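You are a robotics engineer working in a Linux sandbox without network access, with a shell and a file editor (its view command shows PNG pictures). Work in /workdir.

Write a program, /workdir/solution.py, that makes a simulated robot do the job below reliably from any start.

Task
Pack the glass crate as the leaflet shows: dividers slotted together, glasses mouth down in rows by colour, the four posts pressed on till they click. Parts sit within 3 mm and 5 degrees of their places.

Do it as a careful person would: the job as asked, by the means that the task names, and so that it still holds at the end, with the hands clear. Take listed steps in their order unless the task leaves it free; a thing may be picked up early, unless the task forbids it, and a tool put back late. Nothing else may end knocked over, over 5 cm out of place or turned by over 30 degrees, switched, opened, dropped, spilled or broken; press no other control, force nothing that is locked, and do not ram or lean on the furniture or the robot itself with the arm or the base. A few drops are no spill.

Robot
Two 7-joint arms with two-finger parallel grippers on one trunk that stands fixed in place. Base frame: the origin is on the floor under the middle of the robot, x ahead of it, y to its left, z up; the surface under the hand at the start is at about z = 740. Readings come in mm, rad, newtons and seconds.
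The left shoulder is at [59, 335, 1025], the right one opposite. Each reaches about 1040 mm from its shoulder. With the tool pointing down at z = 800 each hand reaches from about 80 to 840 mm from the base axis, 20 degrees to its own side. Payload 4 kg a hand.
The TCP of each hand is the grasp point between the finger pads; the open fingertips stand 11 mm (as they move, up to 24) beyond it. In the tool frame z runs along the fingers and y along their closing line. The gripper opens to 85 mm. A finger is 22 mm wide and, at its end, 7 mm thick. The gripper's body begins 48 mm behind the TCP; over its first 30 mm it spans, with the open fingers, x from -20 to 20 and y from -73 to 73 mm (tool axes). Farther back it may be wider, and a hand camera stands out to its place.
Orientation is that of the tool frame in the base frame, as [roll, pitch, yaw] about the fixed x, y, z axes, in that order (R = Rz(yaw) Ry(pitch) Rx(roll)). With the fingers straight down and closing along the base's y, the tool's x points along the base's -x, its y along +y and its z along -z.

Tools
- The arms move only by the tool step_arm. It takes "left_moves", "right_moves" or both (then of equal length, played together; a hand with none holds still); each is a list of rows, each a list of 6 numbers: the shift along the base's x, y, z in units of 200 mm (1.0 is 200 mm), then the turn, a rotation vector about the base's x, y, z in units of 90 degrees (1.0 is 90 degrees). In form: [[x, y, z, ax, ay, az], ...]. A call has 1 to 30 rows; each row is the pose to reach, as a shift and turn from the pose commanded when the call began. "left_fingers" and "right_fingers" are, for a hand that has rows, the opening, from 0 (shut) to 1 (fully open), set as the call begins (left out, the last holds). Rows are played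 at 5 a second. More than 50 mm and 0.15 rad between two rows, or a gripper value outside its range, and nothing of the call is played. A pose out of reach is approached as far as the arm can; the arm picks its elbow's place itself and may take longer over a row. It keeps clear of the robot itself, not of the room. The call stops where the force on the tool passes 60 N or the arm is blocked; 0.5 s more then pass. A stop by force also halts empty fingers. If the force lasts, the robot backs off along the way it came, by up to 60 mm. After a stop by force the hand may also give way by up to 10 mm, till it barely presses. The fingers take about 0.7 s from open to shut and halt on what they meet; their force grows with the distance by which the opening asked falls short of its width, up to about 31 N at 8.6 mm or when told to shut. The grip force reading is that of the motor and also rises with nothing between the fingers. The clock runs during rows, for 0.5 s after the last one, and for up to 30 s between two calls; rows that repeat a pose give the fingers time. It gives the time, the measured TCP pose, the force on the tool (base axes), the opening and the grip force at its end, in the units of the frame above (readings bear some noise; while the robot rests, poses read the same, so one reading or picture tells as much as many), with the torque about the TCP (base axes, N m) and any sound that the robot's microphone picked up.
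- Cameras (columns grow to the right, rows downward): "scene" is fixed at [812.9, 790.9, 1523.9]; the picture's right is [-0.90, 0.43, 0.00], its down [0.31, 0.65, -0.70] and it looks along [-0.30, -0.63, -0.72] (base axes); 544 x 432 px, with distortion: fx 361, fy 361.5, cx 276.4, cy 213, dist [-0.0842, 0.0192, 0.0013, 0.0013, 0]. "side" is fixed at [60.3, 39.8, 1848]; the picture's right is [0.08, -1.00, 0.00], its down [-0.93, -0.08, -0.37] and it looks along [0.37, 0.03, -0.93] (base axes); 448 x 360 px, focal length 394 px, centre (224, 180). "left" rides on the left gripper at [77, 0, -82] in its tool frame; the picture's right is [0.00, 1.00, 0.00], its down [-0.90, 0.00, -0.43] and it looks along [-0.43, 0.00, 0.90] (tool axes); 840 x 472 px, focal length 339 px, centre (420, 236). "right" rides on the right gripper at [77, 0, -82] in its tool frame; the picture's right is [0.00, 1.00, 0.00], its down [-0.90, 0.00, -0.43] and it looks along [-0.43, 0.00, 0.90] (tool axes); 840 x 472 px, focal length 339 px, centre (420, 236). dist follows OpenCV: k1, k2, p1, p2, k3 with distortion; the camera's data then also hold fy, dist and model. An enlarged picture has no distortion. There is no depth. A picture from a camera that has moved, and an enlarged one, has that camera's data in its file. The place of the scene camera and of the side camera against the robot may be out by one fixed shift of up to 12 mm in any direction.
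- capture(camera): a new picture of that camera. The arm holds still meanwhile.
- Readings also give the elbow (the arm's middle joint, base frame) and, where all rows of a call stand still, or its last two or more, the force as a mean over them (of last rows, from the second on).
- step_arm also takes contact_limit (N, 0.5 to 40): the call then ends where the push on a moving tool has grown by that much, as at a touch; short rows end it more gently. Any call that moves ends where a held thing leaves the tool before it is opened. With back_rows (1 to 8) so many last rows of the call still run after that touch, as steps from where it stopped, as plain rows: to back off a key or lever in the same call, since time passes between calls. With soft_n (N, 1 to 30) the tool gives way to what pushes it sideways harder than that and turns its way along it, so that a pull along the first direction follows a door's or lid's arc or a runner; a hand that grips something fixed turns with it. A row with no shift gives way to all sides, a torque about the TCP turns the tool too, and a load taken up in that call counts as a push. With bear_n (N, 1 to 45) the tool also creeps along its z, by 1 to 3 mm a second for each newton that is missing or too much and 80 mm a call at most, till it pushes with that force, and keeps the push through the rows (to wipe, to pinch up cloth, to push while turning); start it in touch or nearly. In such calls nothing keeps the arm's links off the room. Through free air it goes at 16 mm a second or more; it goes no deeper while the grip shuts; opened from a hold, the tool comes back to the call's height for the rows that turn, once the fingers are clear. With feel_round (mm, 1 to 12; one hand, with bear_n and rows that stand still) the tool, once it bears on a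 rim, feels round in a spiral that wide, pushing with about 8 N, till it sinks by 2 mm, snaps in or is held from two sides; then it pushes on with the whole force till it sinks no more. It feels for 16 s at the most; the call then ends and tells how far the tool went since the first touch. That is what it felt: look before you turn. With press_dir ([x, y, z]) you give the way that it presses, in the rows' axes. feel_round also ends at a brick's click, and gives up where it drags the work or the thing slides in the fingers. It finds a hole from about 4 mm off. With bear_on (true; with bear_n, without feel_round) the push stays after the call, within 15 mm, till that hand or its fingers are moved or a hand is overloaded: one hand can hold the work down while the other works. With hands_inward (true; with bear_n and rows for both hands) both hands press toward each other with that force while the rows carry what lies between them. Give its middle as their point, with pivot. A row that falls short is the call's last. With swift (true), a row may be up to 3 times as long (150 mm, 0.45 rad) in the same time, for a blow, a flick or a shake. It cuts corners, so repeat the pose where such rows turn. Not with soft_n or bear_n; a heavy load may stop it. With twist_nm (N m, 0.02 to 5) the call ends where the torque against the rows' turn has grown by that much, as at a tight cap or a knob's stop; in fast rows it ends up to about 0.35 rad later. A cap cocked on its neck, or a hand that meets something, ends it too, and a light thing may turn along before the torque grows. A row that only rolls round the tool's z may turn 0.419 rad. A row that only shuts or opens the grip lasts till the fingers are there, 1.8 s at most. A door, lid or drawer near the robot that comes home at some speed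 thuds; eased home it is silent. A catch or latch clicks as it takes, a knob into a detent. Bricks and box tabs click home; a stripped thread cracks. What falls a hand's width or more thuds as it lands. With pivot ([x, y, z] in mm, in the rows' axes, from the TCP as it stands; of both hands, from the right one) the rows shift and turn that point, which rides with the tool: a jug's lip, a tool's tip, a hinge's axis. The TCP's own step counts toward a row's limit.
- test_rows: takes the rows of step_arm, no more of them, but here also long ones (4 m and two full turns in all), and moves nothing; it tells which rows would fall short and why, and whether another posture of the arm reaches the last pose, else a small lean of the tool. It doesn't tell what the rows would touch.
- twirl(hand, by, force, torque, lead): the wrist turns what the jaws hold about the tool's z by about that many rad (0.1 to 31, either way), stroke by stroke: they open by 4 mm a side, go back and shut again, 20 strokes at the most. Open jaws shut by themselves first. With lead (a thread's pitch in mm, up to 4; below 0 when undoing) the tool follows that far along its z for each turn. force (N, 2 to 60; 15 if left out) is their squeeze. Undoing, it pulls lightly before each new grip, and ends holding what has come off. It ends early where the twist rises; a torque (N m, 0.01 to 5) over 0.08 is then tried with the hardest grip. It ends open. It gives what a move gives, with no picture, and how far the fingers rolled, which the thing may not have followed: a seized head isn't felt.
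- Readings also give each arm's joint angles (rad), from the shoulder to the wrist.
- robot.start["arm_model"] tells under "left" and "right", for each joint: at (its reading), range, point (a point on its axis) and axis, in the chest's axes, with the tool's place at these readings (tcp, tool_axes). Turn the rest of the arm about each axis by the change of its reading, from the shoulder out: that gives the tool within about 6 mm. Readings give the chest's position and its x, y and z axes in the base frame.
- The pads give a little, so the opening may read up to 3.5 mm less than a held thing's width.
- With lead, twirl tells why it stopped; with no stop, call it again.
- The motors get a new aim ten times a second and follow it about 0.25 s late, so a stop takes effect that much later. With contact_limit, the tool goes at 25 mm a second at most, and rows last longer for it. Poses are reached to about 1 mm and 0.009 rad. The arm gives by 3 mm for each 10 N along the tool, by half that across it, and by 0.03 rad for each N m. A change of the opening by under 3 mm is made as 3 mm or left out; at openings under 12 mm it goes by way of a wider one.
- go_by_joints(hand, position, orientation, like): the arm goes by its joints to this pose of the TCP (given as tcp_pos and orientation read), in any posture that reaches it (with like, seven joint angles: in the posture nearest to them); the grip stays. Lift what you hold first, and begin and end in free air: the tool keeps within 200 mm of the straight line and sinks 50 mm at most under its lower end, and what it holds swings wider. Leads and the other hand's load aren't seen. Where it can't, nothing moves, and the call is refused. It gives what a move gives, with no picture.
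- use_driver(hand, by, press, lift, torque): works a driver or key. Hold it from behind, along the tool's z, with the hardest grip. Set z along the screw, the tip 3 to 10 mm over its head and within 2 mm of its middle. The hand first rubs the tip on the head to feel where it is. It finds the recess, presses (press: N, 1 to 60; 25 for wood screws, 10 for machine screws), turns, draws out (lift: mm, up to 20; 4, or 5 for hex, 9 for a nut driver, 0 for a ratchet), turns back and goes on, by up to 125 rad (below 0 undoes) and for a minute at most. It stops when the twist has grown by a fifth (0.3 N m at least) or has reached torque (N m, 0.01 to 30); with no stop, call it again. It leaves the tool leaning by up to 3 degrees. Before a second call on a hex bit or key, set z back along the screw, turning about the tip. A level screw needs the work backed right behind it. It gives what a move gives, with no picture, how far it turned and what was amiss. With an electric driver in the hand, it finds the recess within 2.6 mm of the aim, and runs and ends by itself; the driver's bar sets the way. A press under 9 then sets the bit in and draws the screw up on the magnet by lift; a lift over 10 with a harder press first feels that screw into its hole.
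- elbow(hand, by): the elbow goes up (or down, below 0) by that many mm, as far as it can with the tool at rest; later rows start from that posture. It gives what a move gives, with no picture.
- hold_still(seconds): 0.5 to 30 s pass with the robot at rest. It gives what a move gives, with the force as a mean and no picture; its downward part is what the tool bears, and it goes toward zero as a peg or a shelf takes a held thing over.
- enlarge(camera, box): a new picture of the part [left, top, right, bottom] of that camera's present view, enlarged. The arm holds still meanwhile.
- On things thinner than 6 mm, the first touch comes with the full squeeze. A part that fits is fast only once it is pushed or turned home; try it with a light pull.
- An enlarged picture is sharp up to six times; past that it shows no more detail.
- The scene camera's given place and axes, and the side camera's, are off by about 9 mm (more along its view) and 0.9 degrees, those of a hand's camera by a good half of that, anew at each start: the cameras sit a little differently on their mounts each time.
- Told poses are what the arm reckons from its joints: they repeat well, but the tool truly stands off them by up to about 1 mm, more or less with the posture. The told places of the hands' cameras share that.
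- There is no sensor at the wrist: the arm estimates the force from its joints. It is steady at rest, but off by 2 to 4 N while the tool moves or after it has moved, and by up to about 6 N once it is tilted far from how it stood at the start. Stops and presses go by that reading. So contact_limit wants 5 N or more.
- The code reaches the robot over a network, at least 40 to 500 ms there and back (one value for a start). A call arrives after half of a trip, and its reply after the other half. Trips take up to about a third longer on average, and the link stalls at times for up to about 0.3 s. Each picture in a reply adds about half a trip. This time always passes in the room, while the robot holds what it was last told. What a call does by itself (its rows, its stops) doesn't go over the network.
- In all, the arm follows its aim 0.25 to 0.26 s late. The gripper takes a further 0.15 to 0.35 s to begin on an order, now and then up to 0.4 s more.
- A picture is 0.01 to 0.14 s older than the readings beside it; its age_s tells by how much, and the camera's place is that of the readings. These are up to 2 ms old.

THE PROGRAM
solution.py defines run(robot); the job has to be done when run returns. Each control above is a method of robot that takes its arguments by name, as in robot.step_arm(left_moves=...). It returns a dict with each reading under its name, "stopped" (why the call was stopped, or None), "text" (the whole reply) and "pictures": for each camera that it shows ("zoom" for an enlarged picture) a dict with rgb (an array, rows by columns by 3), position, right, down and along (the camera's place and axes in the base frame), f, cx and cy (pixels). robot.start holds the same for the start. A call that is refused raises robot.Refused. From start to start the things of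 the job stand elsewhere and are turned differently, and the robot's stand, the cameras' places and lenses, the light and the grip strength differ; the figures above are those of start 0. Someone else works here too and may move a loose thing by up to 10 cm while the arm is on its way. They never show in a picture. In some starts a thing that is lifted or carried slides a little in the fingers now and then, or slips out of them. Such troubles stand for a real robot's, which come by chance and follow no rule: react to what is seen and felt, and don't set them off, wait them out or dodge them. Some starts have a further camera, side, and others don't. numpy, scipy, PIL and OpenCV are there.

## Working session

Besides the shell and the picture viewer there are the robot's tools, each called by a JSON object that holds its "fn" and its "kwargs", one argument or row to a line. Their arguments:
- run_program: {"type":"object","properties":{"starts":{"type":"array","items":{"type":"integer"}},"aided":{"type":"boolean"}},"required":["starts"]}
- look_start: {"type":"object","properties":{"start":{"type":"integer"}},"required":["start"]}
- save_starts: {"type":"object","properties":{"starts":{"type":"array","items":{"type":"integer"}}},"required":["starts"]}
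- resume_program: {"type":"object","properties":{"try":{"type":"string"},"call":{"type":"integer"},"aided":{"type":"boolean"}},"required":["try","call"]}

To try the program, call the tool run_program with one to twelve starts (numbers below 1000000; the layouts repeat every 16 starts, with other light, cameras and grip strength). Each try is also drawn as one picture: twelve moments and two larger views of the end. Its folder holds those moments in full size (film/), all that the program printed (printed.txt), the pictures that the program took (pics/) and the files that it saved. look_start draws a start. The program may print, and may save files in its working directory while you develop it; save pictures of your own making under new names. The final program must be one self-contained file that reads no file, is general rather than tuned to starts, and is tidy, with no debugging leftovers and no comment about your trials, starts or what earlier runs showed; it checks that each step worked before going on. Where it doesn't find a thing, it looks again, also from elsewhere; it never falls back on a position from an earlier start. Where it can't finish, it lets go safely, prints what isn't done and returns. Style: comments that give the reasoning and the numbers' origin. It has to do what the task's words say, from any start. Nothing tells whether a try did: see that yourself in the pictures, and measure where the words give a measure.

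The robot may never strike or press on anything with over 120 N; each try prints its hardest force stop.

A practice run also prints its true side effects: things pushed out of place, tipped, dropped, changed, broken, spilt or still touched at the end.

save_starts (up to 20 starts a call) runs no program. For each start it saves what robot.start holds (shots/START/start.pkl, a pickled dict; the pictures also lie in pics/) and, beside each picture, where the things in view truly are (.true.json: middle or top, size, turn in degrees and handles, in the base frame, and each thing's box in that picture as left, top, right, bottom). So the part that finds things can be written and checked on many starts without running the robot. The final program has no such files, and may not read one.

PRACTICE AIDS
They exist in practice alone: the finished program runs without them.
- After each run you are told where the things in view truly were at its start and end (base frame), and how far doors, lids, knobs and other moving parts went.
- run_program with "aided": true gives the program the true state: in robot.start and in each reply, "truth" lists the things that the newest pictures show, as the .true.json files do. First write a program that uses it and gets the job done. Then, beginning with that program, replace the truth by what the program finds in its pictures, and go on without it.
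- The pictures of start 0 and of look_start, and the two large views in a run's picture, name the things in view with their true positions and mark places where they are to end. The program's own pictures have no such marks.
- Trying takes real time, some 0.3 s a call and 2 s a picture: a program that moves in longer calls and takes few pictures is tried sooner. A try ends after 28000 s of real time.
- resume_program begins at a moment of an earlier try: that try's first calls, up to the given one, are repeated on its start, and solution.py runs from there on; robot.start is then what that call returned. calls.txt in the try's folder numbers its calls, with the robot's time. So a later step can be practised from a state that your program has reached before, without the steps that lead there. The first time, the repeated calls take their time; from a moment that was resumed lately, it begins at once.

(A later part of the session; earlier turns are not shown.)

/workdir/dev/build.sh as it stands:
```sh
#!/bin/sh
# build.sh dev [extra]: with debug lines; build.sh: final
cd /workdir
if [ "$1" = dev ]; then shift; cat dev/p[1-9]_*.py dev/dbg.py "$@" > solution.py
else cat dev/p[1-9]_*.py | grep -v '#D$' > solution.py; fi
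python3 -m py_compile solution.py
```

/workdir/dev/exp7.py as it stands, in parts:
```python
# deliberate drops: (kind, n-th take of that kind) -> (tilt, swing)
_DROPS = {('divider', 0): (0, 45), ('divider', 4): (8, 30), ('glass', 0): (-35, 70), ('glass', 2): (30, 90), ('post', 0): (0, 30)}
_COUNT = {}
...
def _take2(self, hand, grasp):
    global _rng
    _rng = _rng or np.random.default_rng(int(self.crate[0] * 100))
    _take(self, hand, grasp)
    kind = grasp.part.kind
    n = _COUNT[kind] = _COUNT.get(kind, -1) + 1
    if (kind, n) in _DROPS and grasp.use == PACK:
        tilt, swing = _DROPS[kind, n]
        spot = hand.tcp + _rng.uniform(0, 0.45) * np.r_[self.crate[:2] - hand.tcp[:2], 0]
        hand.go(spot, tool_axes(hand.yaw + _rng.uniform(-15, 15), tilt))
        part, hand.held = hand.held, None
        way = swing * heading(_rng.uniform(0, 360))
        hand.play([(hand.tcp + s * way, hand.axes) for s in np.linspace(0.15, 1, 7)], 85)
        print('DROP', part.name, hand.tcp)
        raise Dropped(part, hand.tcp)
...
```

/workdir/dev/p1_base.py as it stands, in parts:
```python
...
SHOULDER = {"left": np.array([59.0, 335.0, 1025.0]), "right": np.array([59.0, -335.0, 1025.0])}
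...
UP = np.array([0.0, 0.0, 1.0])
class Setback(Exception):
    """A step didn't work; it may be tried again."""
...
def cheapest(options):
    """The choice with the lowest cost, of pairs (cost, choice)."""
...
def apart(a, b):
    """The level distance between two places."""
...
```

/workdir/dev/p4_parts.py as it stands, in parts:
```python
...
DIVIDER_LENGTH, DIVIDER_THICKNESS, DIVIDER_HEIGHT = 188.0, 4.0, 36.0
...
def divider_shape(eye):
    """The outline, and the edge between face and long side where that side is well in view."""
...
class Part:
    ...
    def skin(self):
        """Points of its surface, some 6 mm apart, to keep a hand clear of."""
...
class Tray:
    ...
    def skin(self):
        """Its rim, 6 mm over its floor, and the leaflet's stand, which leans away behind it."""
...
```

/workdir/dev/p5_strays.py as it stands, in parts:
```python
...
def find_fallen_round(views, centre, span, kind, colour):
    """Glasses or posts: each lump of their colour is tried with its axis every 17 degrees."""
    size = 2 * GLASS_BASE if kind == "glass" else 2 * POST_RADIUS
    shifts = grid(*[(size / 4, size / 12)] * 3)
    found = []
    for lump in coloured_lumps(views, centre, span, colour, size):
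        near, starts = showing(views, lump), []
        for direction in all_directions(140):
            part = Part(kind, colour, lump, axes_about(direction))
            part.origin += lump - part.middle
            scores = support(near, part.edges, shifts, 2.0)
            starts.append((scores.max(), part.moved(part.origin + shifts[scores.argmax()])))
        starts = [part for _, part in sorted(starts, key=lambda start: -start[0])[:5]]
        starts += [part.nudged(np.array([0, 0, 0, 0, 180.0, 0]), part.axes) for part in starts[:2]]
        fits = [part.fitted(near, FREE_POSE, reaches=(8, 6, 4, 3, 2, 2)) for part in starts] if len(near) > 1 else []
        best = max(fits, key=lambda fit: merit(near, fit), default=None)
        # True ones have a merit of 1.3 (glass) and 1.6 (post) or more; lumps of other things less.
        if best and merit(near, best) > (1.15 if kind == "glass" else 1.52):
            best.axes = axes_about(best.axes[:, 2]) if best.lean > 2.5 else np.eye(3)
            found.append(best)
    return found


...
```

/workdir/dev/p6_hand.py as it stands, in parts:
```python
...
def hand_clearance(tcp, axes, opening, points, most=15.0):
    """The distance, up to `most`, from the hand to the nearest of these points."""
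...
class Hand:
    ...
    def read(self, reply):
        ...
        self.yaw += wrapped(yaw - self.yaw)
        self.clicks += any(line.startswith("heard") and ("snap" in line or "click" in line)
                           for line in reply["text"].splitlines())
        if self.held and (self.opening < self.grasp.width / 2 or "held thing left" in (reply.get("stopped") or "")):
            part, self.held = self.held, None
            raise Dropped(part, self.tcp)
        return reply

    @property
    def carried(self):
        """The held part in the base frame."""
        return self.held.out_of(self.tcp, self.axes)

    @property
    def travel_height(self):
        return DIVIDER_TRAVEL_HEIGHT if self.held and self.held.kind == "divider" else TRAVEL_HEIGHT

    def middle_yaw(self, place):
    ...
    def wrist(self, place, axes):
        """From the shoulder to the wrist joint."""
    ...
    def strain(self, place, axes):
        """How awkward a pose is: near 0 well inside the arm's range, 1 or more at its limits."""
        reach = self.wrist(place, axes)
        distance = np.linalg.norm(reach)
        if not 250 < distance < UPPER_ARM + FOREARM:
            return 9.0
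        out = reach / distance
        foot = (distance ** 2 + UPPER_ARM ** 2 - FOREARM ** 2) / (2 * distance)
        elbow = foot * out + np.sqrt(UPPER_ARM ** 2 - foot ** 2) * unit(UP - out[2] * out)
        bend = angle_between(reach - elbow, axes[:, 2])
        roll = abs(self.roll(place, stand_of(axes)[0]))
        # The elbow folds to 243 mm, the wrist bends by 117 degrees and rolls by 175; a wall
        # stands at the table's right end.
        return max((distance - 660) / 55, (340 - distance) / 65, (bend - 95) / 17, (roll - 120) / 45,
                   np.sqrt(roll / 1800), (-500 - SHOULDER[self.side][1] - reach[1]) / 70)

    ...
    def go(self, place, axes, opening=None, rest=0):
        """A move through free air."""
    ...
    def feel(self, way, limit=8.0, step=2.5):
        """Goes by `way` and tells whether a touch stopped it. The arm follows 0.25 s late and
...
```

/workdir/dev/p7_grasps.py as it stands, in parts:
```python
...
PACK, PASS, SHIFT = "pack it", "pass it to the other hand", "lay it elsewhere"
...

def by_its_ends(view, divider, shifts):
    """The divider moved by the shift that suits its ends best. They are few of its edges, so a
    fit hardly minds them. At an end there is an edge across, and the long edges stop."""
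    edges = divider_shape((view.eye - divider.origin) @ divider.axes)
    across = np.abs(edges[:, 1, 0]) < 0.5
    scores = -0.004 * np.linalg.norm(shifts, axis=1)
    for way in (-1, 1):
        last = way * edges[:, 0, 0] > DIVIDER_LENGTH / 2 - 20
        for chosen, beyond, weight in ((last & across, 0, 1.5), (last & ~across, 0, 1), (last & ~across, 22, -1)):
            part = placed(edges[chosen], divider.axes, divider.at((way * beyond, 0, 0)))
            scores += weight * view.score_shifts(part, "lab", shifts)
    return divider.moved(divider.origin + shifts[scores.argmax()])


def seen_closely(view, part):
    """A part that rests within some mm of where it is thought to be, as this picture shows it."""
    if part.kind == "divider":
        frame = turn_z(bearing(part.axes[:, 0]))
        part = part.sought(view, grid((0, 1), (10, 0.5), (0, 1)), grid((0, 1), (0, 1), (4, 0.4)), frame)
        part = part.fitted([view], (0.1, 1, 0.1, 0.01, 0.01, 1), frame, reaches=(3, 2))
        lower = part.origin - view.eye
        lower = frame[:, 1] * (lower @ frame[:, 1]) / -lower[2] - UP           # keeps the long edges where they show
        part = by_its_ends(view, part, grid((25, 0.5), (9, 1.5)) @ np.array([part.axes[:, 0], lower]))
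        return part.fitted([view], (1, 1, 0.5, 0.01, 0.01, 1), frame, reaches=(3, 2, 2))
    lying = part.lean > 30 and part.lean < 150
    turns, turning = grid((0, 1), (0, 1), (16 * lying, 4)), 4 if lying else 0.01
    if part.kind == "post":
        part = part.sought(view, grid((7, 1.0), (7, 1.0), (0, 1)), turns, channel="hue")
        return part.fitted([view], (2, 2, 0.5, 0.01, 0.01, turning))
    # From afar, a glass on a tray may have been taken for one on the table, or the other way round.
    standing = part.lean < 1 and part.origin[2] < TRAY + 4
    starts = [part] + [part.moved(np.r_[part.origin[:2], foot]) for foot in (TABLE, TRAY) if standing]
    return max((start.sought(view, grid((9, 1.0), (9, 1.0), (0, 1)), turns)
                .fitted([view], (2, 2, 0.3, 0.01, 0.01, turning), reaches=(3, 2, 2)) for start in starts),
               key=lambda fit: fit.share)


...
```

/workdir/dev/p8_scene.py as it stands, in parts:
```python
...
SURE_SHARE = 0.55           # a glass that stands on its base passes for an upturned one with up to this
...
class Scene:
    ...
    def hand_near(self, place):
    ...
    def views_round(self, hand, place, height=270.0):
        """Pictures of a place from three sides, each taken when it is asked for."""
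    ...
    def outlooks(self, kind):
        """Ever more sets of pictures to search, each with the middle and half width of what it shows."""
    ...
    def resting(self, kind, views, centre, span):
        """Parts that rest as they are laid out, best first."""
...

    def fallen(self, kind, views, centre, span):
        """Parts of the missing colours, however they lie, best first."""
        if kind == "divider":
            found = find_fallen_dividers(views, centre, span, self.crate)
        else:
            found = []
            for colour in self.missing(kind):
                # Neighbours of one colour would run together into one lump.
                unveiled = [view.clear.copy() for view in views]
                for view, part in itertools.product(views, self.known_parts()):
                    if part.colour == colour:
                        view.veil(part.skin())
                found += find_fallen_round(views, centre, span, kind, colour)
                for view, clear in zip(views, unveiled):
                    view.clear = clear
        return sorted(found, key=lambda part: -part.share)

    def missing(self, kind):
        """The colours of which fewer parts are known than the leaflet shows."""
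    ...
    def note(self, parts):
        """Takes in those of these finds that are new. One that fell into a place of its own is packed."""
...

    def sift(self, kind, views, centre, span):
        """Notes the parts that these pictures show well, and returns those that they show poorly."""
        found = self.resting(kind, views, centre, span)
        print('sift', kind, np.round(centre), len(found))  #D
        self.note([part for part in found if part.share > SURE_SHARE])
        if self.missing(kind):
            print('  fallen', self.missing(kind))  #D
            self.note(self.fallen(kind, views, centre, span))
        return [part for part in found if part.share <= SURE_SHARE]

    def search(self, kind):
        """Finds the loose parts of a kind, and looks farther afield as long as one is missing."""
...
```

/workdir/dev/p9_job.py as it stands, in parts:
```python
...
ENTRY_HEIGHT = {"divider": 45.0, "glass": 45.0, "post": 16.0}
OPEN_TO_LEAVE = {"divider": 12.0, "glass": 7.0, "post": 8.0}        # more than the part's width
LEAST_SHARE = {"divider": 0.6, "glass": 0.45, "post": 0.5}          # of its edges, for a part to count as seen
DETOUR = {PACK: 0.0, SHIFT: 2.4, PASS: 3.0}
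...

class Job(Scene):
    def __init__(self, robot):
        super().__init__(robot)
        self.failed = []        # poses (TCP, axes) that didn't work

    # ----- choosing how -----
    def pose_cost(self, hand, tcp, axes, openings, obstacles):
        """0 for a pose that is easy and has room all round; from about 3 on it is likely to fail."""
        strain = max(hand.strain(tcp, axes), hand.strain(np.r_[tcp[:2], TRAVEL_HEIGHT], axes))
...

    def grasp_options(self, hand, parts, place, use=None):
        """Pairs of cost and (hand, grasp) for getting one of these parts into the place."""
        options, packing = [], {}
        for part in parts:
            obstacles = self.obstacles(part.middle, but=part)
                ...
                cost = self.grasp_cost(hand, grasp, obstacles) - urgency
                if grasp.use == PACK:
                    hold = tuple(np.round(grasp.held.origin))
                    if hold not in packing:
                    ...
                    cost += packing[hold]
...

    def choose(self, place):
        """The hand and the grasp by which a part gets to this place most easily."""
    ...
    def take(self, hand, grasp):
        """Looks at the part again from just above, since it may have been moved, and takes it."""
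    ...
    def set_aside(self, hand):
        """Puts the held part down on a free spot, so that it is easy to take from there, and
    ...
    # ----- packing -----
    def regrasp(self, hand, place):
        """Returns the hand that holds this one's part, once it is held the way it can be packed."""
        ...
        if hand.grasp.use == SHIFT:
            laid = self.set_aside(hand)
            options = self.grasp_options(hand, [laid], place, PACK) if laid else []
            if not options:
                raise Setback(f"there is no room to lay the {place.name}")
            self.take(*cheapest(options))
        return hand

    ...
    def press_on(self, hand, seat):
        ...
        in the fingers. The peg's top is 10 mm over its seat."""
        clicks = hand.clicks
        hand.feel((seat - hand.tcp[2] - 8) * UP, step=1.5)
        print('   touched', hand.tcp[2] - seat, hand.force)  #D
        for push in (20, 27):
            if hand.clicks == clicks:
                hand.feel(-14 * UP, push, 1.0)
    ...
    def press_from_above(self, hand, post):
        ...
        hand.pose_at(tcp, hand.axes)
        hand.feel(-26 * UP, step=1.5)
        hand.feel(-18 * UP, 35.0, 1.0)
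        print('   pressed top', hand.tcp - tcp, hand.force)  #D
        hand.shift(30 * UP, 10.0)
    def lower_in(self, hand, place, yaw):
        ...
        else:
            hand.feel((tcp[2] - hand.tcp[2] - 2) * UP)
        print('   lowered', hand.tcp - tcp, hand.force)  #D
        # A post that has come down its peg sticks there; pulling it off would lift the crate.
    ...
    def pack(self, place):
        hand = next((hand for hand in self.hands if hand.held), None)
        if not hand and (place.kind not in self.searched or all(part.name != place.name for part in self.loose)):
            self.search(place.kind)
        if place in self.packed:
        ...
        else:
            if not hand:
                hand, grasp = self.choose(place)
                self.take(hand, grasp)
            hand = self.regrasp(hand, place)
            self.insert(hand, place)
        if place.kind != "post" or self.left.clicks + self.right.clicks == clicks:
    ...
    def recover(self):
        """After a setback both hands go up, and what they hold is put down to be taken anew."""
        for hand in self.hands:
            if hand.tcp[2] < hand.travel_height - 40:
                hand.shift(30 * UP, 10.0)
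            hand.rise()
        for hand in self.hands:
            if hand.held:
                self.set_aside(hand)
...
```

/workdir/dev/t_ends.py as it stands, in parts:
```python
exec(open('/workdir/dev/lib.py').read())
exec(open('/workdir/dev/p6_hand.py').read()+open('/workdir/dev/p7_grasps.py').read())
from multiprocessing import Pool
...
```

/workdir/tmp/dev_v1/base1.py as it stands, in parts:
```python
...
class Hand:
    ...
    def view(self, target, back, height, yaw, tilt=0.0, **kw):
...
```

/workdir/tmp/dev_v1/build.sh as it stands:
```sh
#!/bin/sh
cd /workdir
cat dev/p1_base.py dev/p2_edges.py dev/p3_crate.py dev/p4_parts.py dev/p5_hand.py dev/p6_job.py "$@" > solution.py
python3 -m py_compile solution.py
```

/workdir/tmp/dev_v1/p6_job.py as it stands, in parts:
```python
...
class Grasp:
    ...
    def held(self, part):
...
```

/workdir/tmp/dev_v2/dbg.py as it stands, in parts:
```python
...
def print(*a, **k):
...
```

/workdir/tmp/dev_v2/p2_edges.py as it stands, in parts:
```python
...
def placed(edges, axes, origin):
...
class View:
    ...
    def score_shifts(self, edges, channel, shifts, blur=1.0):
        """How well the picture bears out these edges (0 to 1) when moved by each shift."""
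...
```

View /workdir/tmp/o.png

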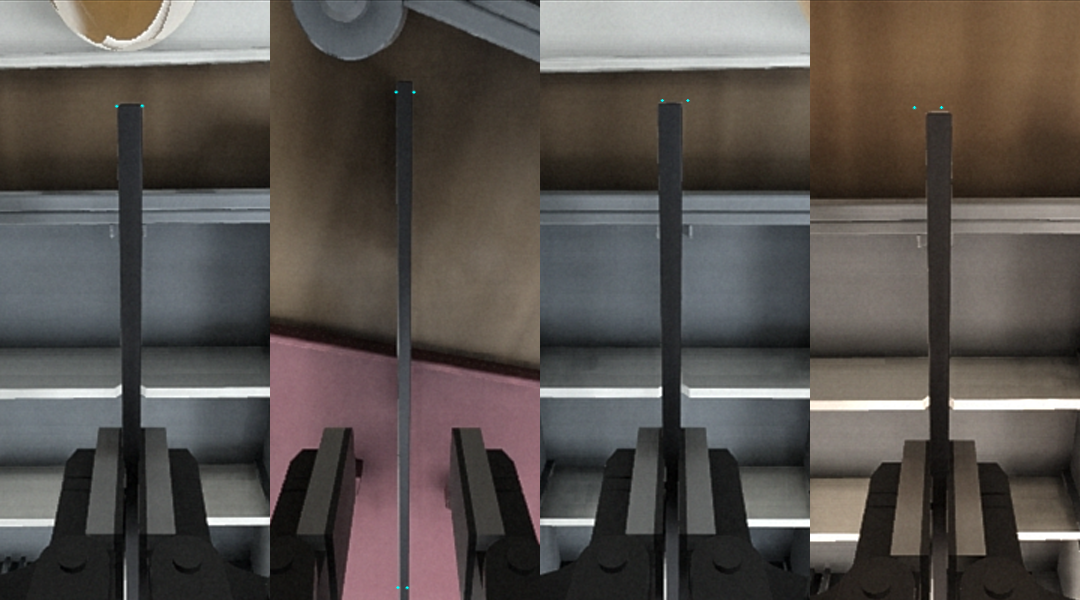

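```bash
cd /workdir && python3 - <<'E'
p='dev/p7_grasps.py'; s=open(p).read()
old=s[s.index('def by_its_ends'):s.index('def seen_closely')]
new='''def by_its_ends(view, divider, shifts):
    """The divider moved by the shift that suits its ends best; they are too few of its edges for
    a fit to mind them. At an end there is an edge across that doesn't run on, as one behind it
    would, and the long edges stop."""
    edges = divider_shape((view.eye - divider.origin) @ divider.axes)
    across = np.abs(edges[:, 1, 0]) < 0.5
    onward = edges[:, 1] * (0, DIVIDER_THICKNESS + 1, DIVIDER_HEIGHT)
    scores = -0.008 * np.linalg.norm(shifts, axis=1)
    for way in (-1, 1):
        last = way * edges[:, 0, 0] > DIVIDER_LENGTH / 2 - 20
        for chosen, moved, weight in ((across, 0, 1.5), (across, onward, -0.6), (across, -onward, -0.6),
                                      (~across, 0, 1.0), (~across, (22 * way, 0, 0), -1.0)):
            samples = placed(edges, np.eye(3), moved)[chosen & last]
            scores += weight * view.score_shifts(placed(samples, divider.axes, divider.origin), "lab", shifts)
    return divider.moved(divider.origin + shifts[scores.argmax()])


'''
s=s.replace(old,new)
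open(p,'w').write(s)
E
time python3 dev/t_ends.py runs/012_* runs/014_*
```

```text
inhand False 355 mean [0.07 0.13 0.05 0.94] sd [0.69 0.46 1.35 0.1 ] min share 0.5108695652173914
   014_start1/w039_take.pkl 7 x [ 3.  3. -8.  3.  3.] y [-0. -0. -0. -0. -0.] z [ 9.  8.  3. 10. 10.] [0.8 0.8 0.8 0.9 0.9]
   014_start2/w060_take.pkl 8 x [0. 0. 0. 0. 2.] y [2. 2. 2. 2. 2.] z [5. 3. 4. 2. 3.] [1.  0.9 0.9 0.9 0.9]
inhand True 335 mean [ 0.46  0.07 -1.88  0.95] sd [1.8  0.41 3.44 0.07] min share 0.6944444444444444
   012_start32/w015_aim.pkl 0 x [-0. -0. -0. -0. -0.] y [-0. -0. -0. -0. -0.] z [-5. -5. -5. -5. -5.] [1. 1. 1. 1. 1.]
   012_start36/w015_aim.pkl 0 x [0. 0. 0. 0. 0.] y [0. 0. 0. 0. 0.] z [-7. -7. -7. -7. -7.] [0.8 1.  1.  1.  1. ]
   012_start43/w021_aim.pkl 0 x [1. 1. 1. 1. 1.] y [0. 0. 0. 0. 0.] z [-4. -2. -4. -2. -4.] [1.  0.9 1.  0.9 1. ]
   014_start0/w021_look_in_hand.pkl 0 x [ 0.  0. -1. -1. -1.] y [-0. -0. -0. -0. -0.] z [-0. -0. -0. -5. -0.] [0.9 0.9 0.9 1.  0.9]
   014_start1/w030_look_in_hand.pkl 0 x [0. 0. 0. 0. 1.] y [0. 0. 0. 0. 0.] z [-3. -3. -3. -3. -5.] [1. 1. 1. 1. 1.]
   014_start2/w028_look_in_hand.pkl 0 x [0. 0. 0. 0. 0.] y [0. 0. 0. 0. 0.] z [-5. -5. -5. -5. -5.] [0.9 0.9 0.9 0.9 0.9]
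   014_start2/w054_look_in_hand.pkl 2 x [-0. -0.  0.  0. -0.] y [-0. -0. -1. -1. -0.] z [-1. -1.  8.  8. -1.] [0.9 0.9 0.8 0.8 0.9]
   014_start2/w055_look_in_hand.pkl 10 x [2. 2. 2. 2. 2.] y [-0. -0. -0. -0. -0.] z [-18. -18. -18. -18. -18.] [0.9 0.9 0.9 0.9 0.9]
   014_start2/w056_look_in_hand.pkl 10 x [2. 6. 2. 4. 2.] y [-1. -1. -0. -0. -0.] z [-11.  -9. -20. -20. -20.] [0.9 0.8 0.9 0.9 0.9]
   014_start2/w061_look_in_hand.pkl 2 x [14. 14. 14. 14. 14.] y [0. 0. 0. 0. 0.] z [-7. -7. -7. -7. -7.] [0.9 0.9 0.9 0.9 0.9]
   014_start2/w062_look_in_hand.pkl 10 x [1. 1. 1. 1. 1.] y [-0. -0. -0. -0. -0.] z [-6. -6. -6. -6. -6.] [0.7 0.7 0.7 0.7 0.7]
   014_start2/w063_look_in_hand.pkl 9 x [2. 2. 2. 2. 2.] y [0. 0. 0. 0. 0.] z [-5. -6. -5. -6. -5.] [0.7 0.7 0.7 0.7 0.7]
   014_start3/w027_look_in_hand.pkl 0 x [1. 1. 1. 1. 1.] y [1. 1. 1. 1. 1.] z [-8. -8. -6. -8. -6.] [1.  1.  0.9 1.  1. ]
real	0m25.869s
user	0m43.718s
sys	0m0.535s
```

```bash
cd /workdir && python3 - <<'E'
p='dev/p6_hand.py'; s=open(p).read()
old=s[s.index("        # The elbow folds to 243 mm"):s.index("    @property\n    def wound_up")]
new='''        wrist = SHOULDER[self.side] + reach
        # The elbow folds to 243 mm, the wrist bends by 117 degrees and rolls by 175. The trunk
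        # keeps it some 60 mm from the base's axis, and a wall stands at the table's right end.
        return max((distance - 660) / 55, (340 - distance) / 65, (bend - 95) / 17, (roll - 120) / 45,
                   np.sqrt(roll / 1800), (190 - apart(wrist, (0, 0))) / 80, (-500 - wrist[1]) / 70)

'''
s=s.replace(old,new)
open(p,'w').write(s)

p='dev/p5_strays.py'; s=open(p).read()
s=s.replace("if best.lean > 2.5 else np.eye(3)","if best.lean > 5 else np.eye(3)")
open(p,'w').write(s)

p='dev/p8_scene.py'; s=open(p).read()
s=s.replace('''    def fallen(self, kind, views, centre, span):
        """Parts of the missing colours, however they lie, best first."""''','''    def fallen(self, kind, colours, views, centre, span):
        """Parts of these colours, however they lie, best first."""''')
s=s.replace("            for colour in self.missing(kind):\n","            for colour in colours:\n")
old=s[s.index("    def sift(self"):]
new='''    def search(self, place):
        """Finds the loose parts of this place's kind, first where the last trouble was, and looks
        farther afield as long as one is missing. Doubtful finds only make up what is left."""
        kind, spot = place.kind, self.trouble
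        self.loose, self.trouble = [part for part in self.loose if part.kind != kind], None
        if spot is not None:
            outlook = list(self.views_round(self.hand_near(spot), spot)), spot[:2], 170.0
            self.note([part for part in self.resting(kind, *outlook) if part.share > SURE_SHARE])
            self.note(self.fallen(kind, [place.colour], *outlook))
        for outlook in self.outlooks(kind):
            found = self.resting(kind, *outlook)
            self.note([part for part in found if part.share > SURE_SHARE])
            print('outlook', kind, np.round(outlook[1]), len(found), 'missing', self.missing(kind))  #D
            if self.missing(kind):
                self.note(self.fallen(kind, self.missing(kind), *outlook) + found)
            if not self.missing(kind):
                break
        self.searched.add(kind)


'''
s=s.replace(old,new)
open(p,'w').write(s)

p='dev/p9_job.py'; s=open(p).read()
s=s.replace("self.search(place.kind)","self.search(place)")
s=s.replace('"glass": 0.45, "post": 0.5}          #','"glass": 0.33, "post": 0.5}          #').replace('{"divider": 0.6, "glass": 0.33','{"divider": 0.5, "glass": 0.33')
s=s.replace('''        hand.feel(-26 * UP, step=1.5)
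        hand.feel(-18 * UP, 35.0, 1.0)
''','''        clicks = hand.clicks
        hand.feel(-26 * UP, step=1.5)
        if hand.clicks == clicks:
            hand.feel(-18 * UP, 35.0, 1.0)
''')
s=s.replace('''            hand.feel((tcp[2] - hand.tcp[2] - 2) * UP)
''','''            hand.feel((tcp[2] - hand.tcp[2] - OVERTRAVEL[kind]) * UP)
''')
s=s.replace('''OPEN_TO_LEAVE =''','''# How much lower than reckoned the floor is felt for; a divider's height in the hand shows poorly.
OVERTRAVEL = {"divider": 20.0, "glass": 3.0}
OPEN_TO_LEAVE =''',1)
s=s.replace('''    def grasp_options(self, hand, parts, place, use=None):
        """Pairs of cost and (hand, grasp) for getting one of these parts into the place."""''','''    def grasp_options(self, hand, parts, place=None, use=None):
        """Pairs of cost and (hand, grasp) for taking one of these parts, and for packing it there."""''')
s=s.replace("                if grasp.use == PACK:\n                    hold","                if place and grasp.use == PACK:\n                    hold")
s=s.replace('''    def regrasp(self, hand, place):''','''    def fetch(self, place):
        """Takes a part for this place and returns the hand. Where a fallen one lies hemmed in, what
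        leaves the fingers no room is moved away first."""
        for _ in range(3):
            hand, grasp = self.choose(place)
            room, nearest = min([(15.0, None)] + [(hand_clearance(grasp.tcp, grasp.axes, grasp.width + grasp.play, part.skin()), part)
                                                  for part in self.loose if part.name != place.name], key=lambda pair: pair[0])
            options = self.grasp_options(hand, [nearest]) if room < 0.5 else []
            if not options:
                break
            print('   clearing', nearest.name, nearest.middle, room)  #D
            self.take(*cheapest(options))
            self.set_aside(hand)
        self.take(hand, grasp)
        return hand

    def regrasp(self, hand, place):''')
s=s.replace('''            if not hand:
                hand, grasp = self.choose(place)
                self.take(hand, grasp)
            hand = self.regrasp(hand, place)
''','''            hand = self.regrasp(hand or self.fetch(place), place)
''')
open(p,'w').write(s)
E
grep -n "def set_aside" -A26 dev/p9_job.py | head -5
```

```text
119:    def set_aside(self, hand):
120-        """Puts the held part down on a free spot, so that it is easy to take from there, and
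121-        returns it. Where the hand reaches no such spot it keeps the part."""
122-        options = []
123-        for rest in self.rests_for(hand.grasp.part):
```

```bash
cd /workdir && python3 - <<'E'
p='dev/p9_job.py'; s=open(p).read()
s=s.replace('''        """Puts the held part down on a free spot, so that it is easy to take from there, and
        returns it. Where the hand reaches no such spot it keeps the part."""''','''        """Puts the held part down on a free spot, so that it is easy to take from there, and returns it."""''')
s=s.replace('''        if not options:
            return None
        grasp = cheapest(options)''','''        if not options:
            raise Setback(f"the {hand.side} hand reaches no free spot for the {hand.held.name}")
        grasp = cheapest(options)''')
s=s.replace('''            laid = self.set_aside(hand)
            options = self.grasp_options(hand, [laid], place, PACK) if laid else []
            if not options:
                raise Setback(f"there is no room to lay the {place.name}")
''','''            options = self.grasp_options(hand, [self.set_aside(hand)], place, PACK)
            if not options:
                raise Setback(f"the {place.name} didn't come to lie flat")
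''')
s=s.replace('''        hand = next((hand for hand in self.hands if hand.held), None)
''','''        for hand in self.hands:
            if hand.held and hand.held.name != place.name:
                self.set_aside(hand)
        hand = next((hand for hand in self.hands if hand.held), None)
''')
s=s.replace('''        for hand in self.hands:
            if hand.held:
                self.set_aside(hand)

    def persist''','''        for hand in self.hands:
            if hand.held:
                with contextlib.suppress(NoRoom):       # it is then tried again as it is held
                    self.set_aside(hand)

    def persist''')
s=s.replace('raise Setback(f"the {hand.side} hand reaches no free','raise NoRoom(f"the {hand.side} hand reaches no free')
s=s.replace('''class Job(Scene):''','''class NoRoom(Setback):
    """There is nowhere to put down what a hand holds."""


class Job(Scene):''')
open(p,'w').write(s)
p='dev/exp7.py'; s=open(p).read()
s=s.replace("_DROPS = {('divider', 0): (0, 45), ('divider', 4): (8, 30), ('glass', 0): (-35, 70), ('glass', 2): (30, 90), ('post', 0): (0, 30)}",
"_DROPS = {('divider', 0): (0, 45), ('divider', 2): (5, 70), ('divider', 5): (8, 30), ('glass', 0): (-35, 40), ('glass', 2): (30, 50), ('post', 0): (0, 30)}")
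s=s.replace("        hand.go(spot, tool_axes","        if kind == 'glass': spot[0] = max(spot[0], self.crate[0] - 40)\n        hand.go(spot, tool_axes")
s=s.replace("and grasp.use == PACK:","and grasp.use == PACK and _sys._getframe(1).f_code.co_name == 'fetch':")
open(p,'w').write(s)
E
sh dev/build.sh dev && python3 dev/mock.py 1 0.01 stray && grep -n "clearing\|Setback\|packed\|Giving\|laid" tmp/mock/log.txt | cut -c1-150; sh dev/build.sh dev dev/exp7.py
```

```text
calls 618 50.986689381
27:   clearing black divider [604.9  333.97 765.85] -2.965445682010147
30:   laid [495.53 343.61 766.18] [ 0.  0. -2.] [0. 0. 0.]
210:   laid [514.67 341.49 759.01] [ 0.  0. -2.] [0. 0. 0.]
224:   laid [514.67 341.49 759.  ] [ 0.  0. -2.] [0. 0. 0.]
238:Setback: the left arm didn't get there (blocked).
239:   laid [474.79 344.55 759.01] [ 0.  0. -2.] [0. 0. 0.]
243:Setback: no red post was found that can be taken.
247:Setback: no red post was found that can be taken.
251:Setback: no red post was found that can be taken.
255:Setback: no red post was found that can be taken.
259:Setback: no red post was found that can be taken.
260:Giving up: a step failed 6 times over.
261:Not packed: red post
```

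```bash
cd /workdir && ls dev && wc -l dev/p[1-9]_*.py && cat dev/build.sh && cat dev/exp7.py
```

```text
base0.py
base1.py
build.sh
dbg.py
exp1.py
exp2.py
exp3.py
exp4.py
exp5.py
exp6.py
exp7.py
fing.py
geo1.py
geo2.py
handshape.py
lg.sh
lib.py
mock.py
mont.py
p1_base.py
p2_edges.py
p3_crate.py
p4_parts.py
p5_strays.py
p6_hand.py
p7_grasps.py
p8_scene.py
p9_job.py
room.py
show.py
slips.py
t_bundle.py
t_col.py
t_cr.py
t_ends.py
t_err.py
t_find.py
t_fing.py
t_g.py
t_g2.py
t_lab.py
t_meas.py
t_meas2.py
t_mount.py
t_p2.py
t_p3.py
t_plan.py
t_stray.py
t_tray.py
vis0.py
    85 dev/p1_base.py
   196 dev/p2_edges.py
   168 dev/p3_crate.py
   371 dev/p4_parts.py
   158 dev/p5_strays.py
   282 dev/p6_hand.py
   184 dev/p7_grasps.py
   247 dev/p8_scene.py
   456 dev/p9_job.py
  2147 total
#!/bin/sh
# build.sh dev [extra]: with debug lines; build.sh: final
cd /workdir
if [ "$1" = dev ]; then shift; cat dev/p[1-9]_*.py dev/dbg.py "$@" > solution.py
else cat dev/p[1-9]_*.py | grep -v '#D$' > solution.py; fi
python3 -m py_compile solution.py

# deliberate drops: (kind, n-th take of that kind) -> (tilt, swing)
_DROPS = {('divider', 0): (0, 45), ('divider', 2): (5, 70), ('divider', 5): (8, 30), ('glass', 0): (-35, 40), ('glass', 2): (30, 50), ('post', 0): (0, 30)}
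_COUNT = {}
_take = Job.take
_rng = None
def _take2(self, hand, grasp):
    global _rng
    _rng = _rng or np.random.default_rng(int(self.crate[0] * 100))
    _take(self, hand, grasp)
    kind = grasp.part.kind
    n = _COUNT[kind] = _COUNT.get(kind, -1) + 1
    if (kind, n) in _DROPS and grasp.use == PACK and _sys._getframe(1).f_code.co_name == 'fetch':
        tilt, swing = _DROPS[kind, n]
        spot = hand.tcp + _rng.uniform(0, 0.45) * np.r_[self.crate[:2] - hand.tcp[:2], 0]
        if kind == 'glass': spot[0] = max(spot[0], self.crate[0] - 40)
        hand.go(spot, tool_axes(hand.yaw + _rng.uniform(-15, 15), tilt))
        part, hand.held = hand.held, None
        way = swing * heading(_rng.uniform(0, 360))
        hand.play([(hand.tcp + s * way, hand.axes) for s in np.linspace(0.15, 1, 7)], 85)
        print('DROP', part.name, hand.tcp)
        raise Dropped(part, hand.tcp)
Job.take = _take2
_leaflet = leaflet
def _do(self):
    self.persist(self.prepare)
    for place in self.places[:7] + self.places[13:14]:
        try:
            self.persist(self.pack, place)
        except Setback as s:
            print('Giving up on', place.name, s)
            self.leave()
    self.persist(self.inspect, 9)
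Job.do = _do
```

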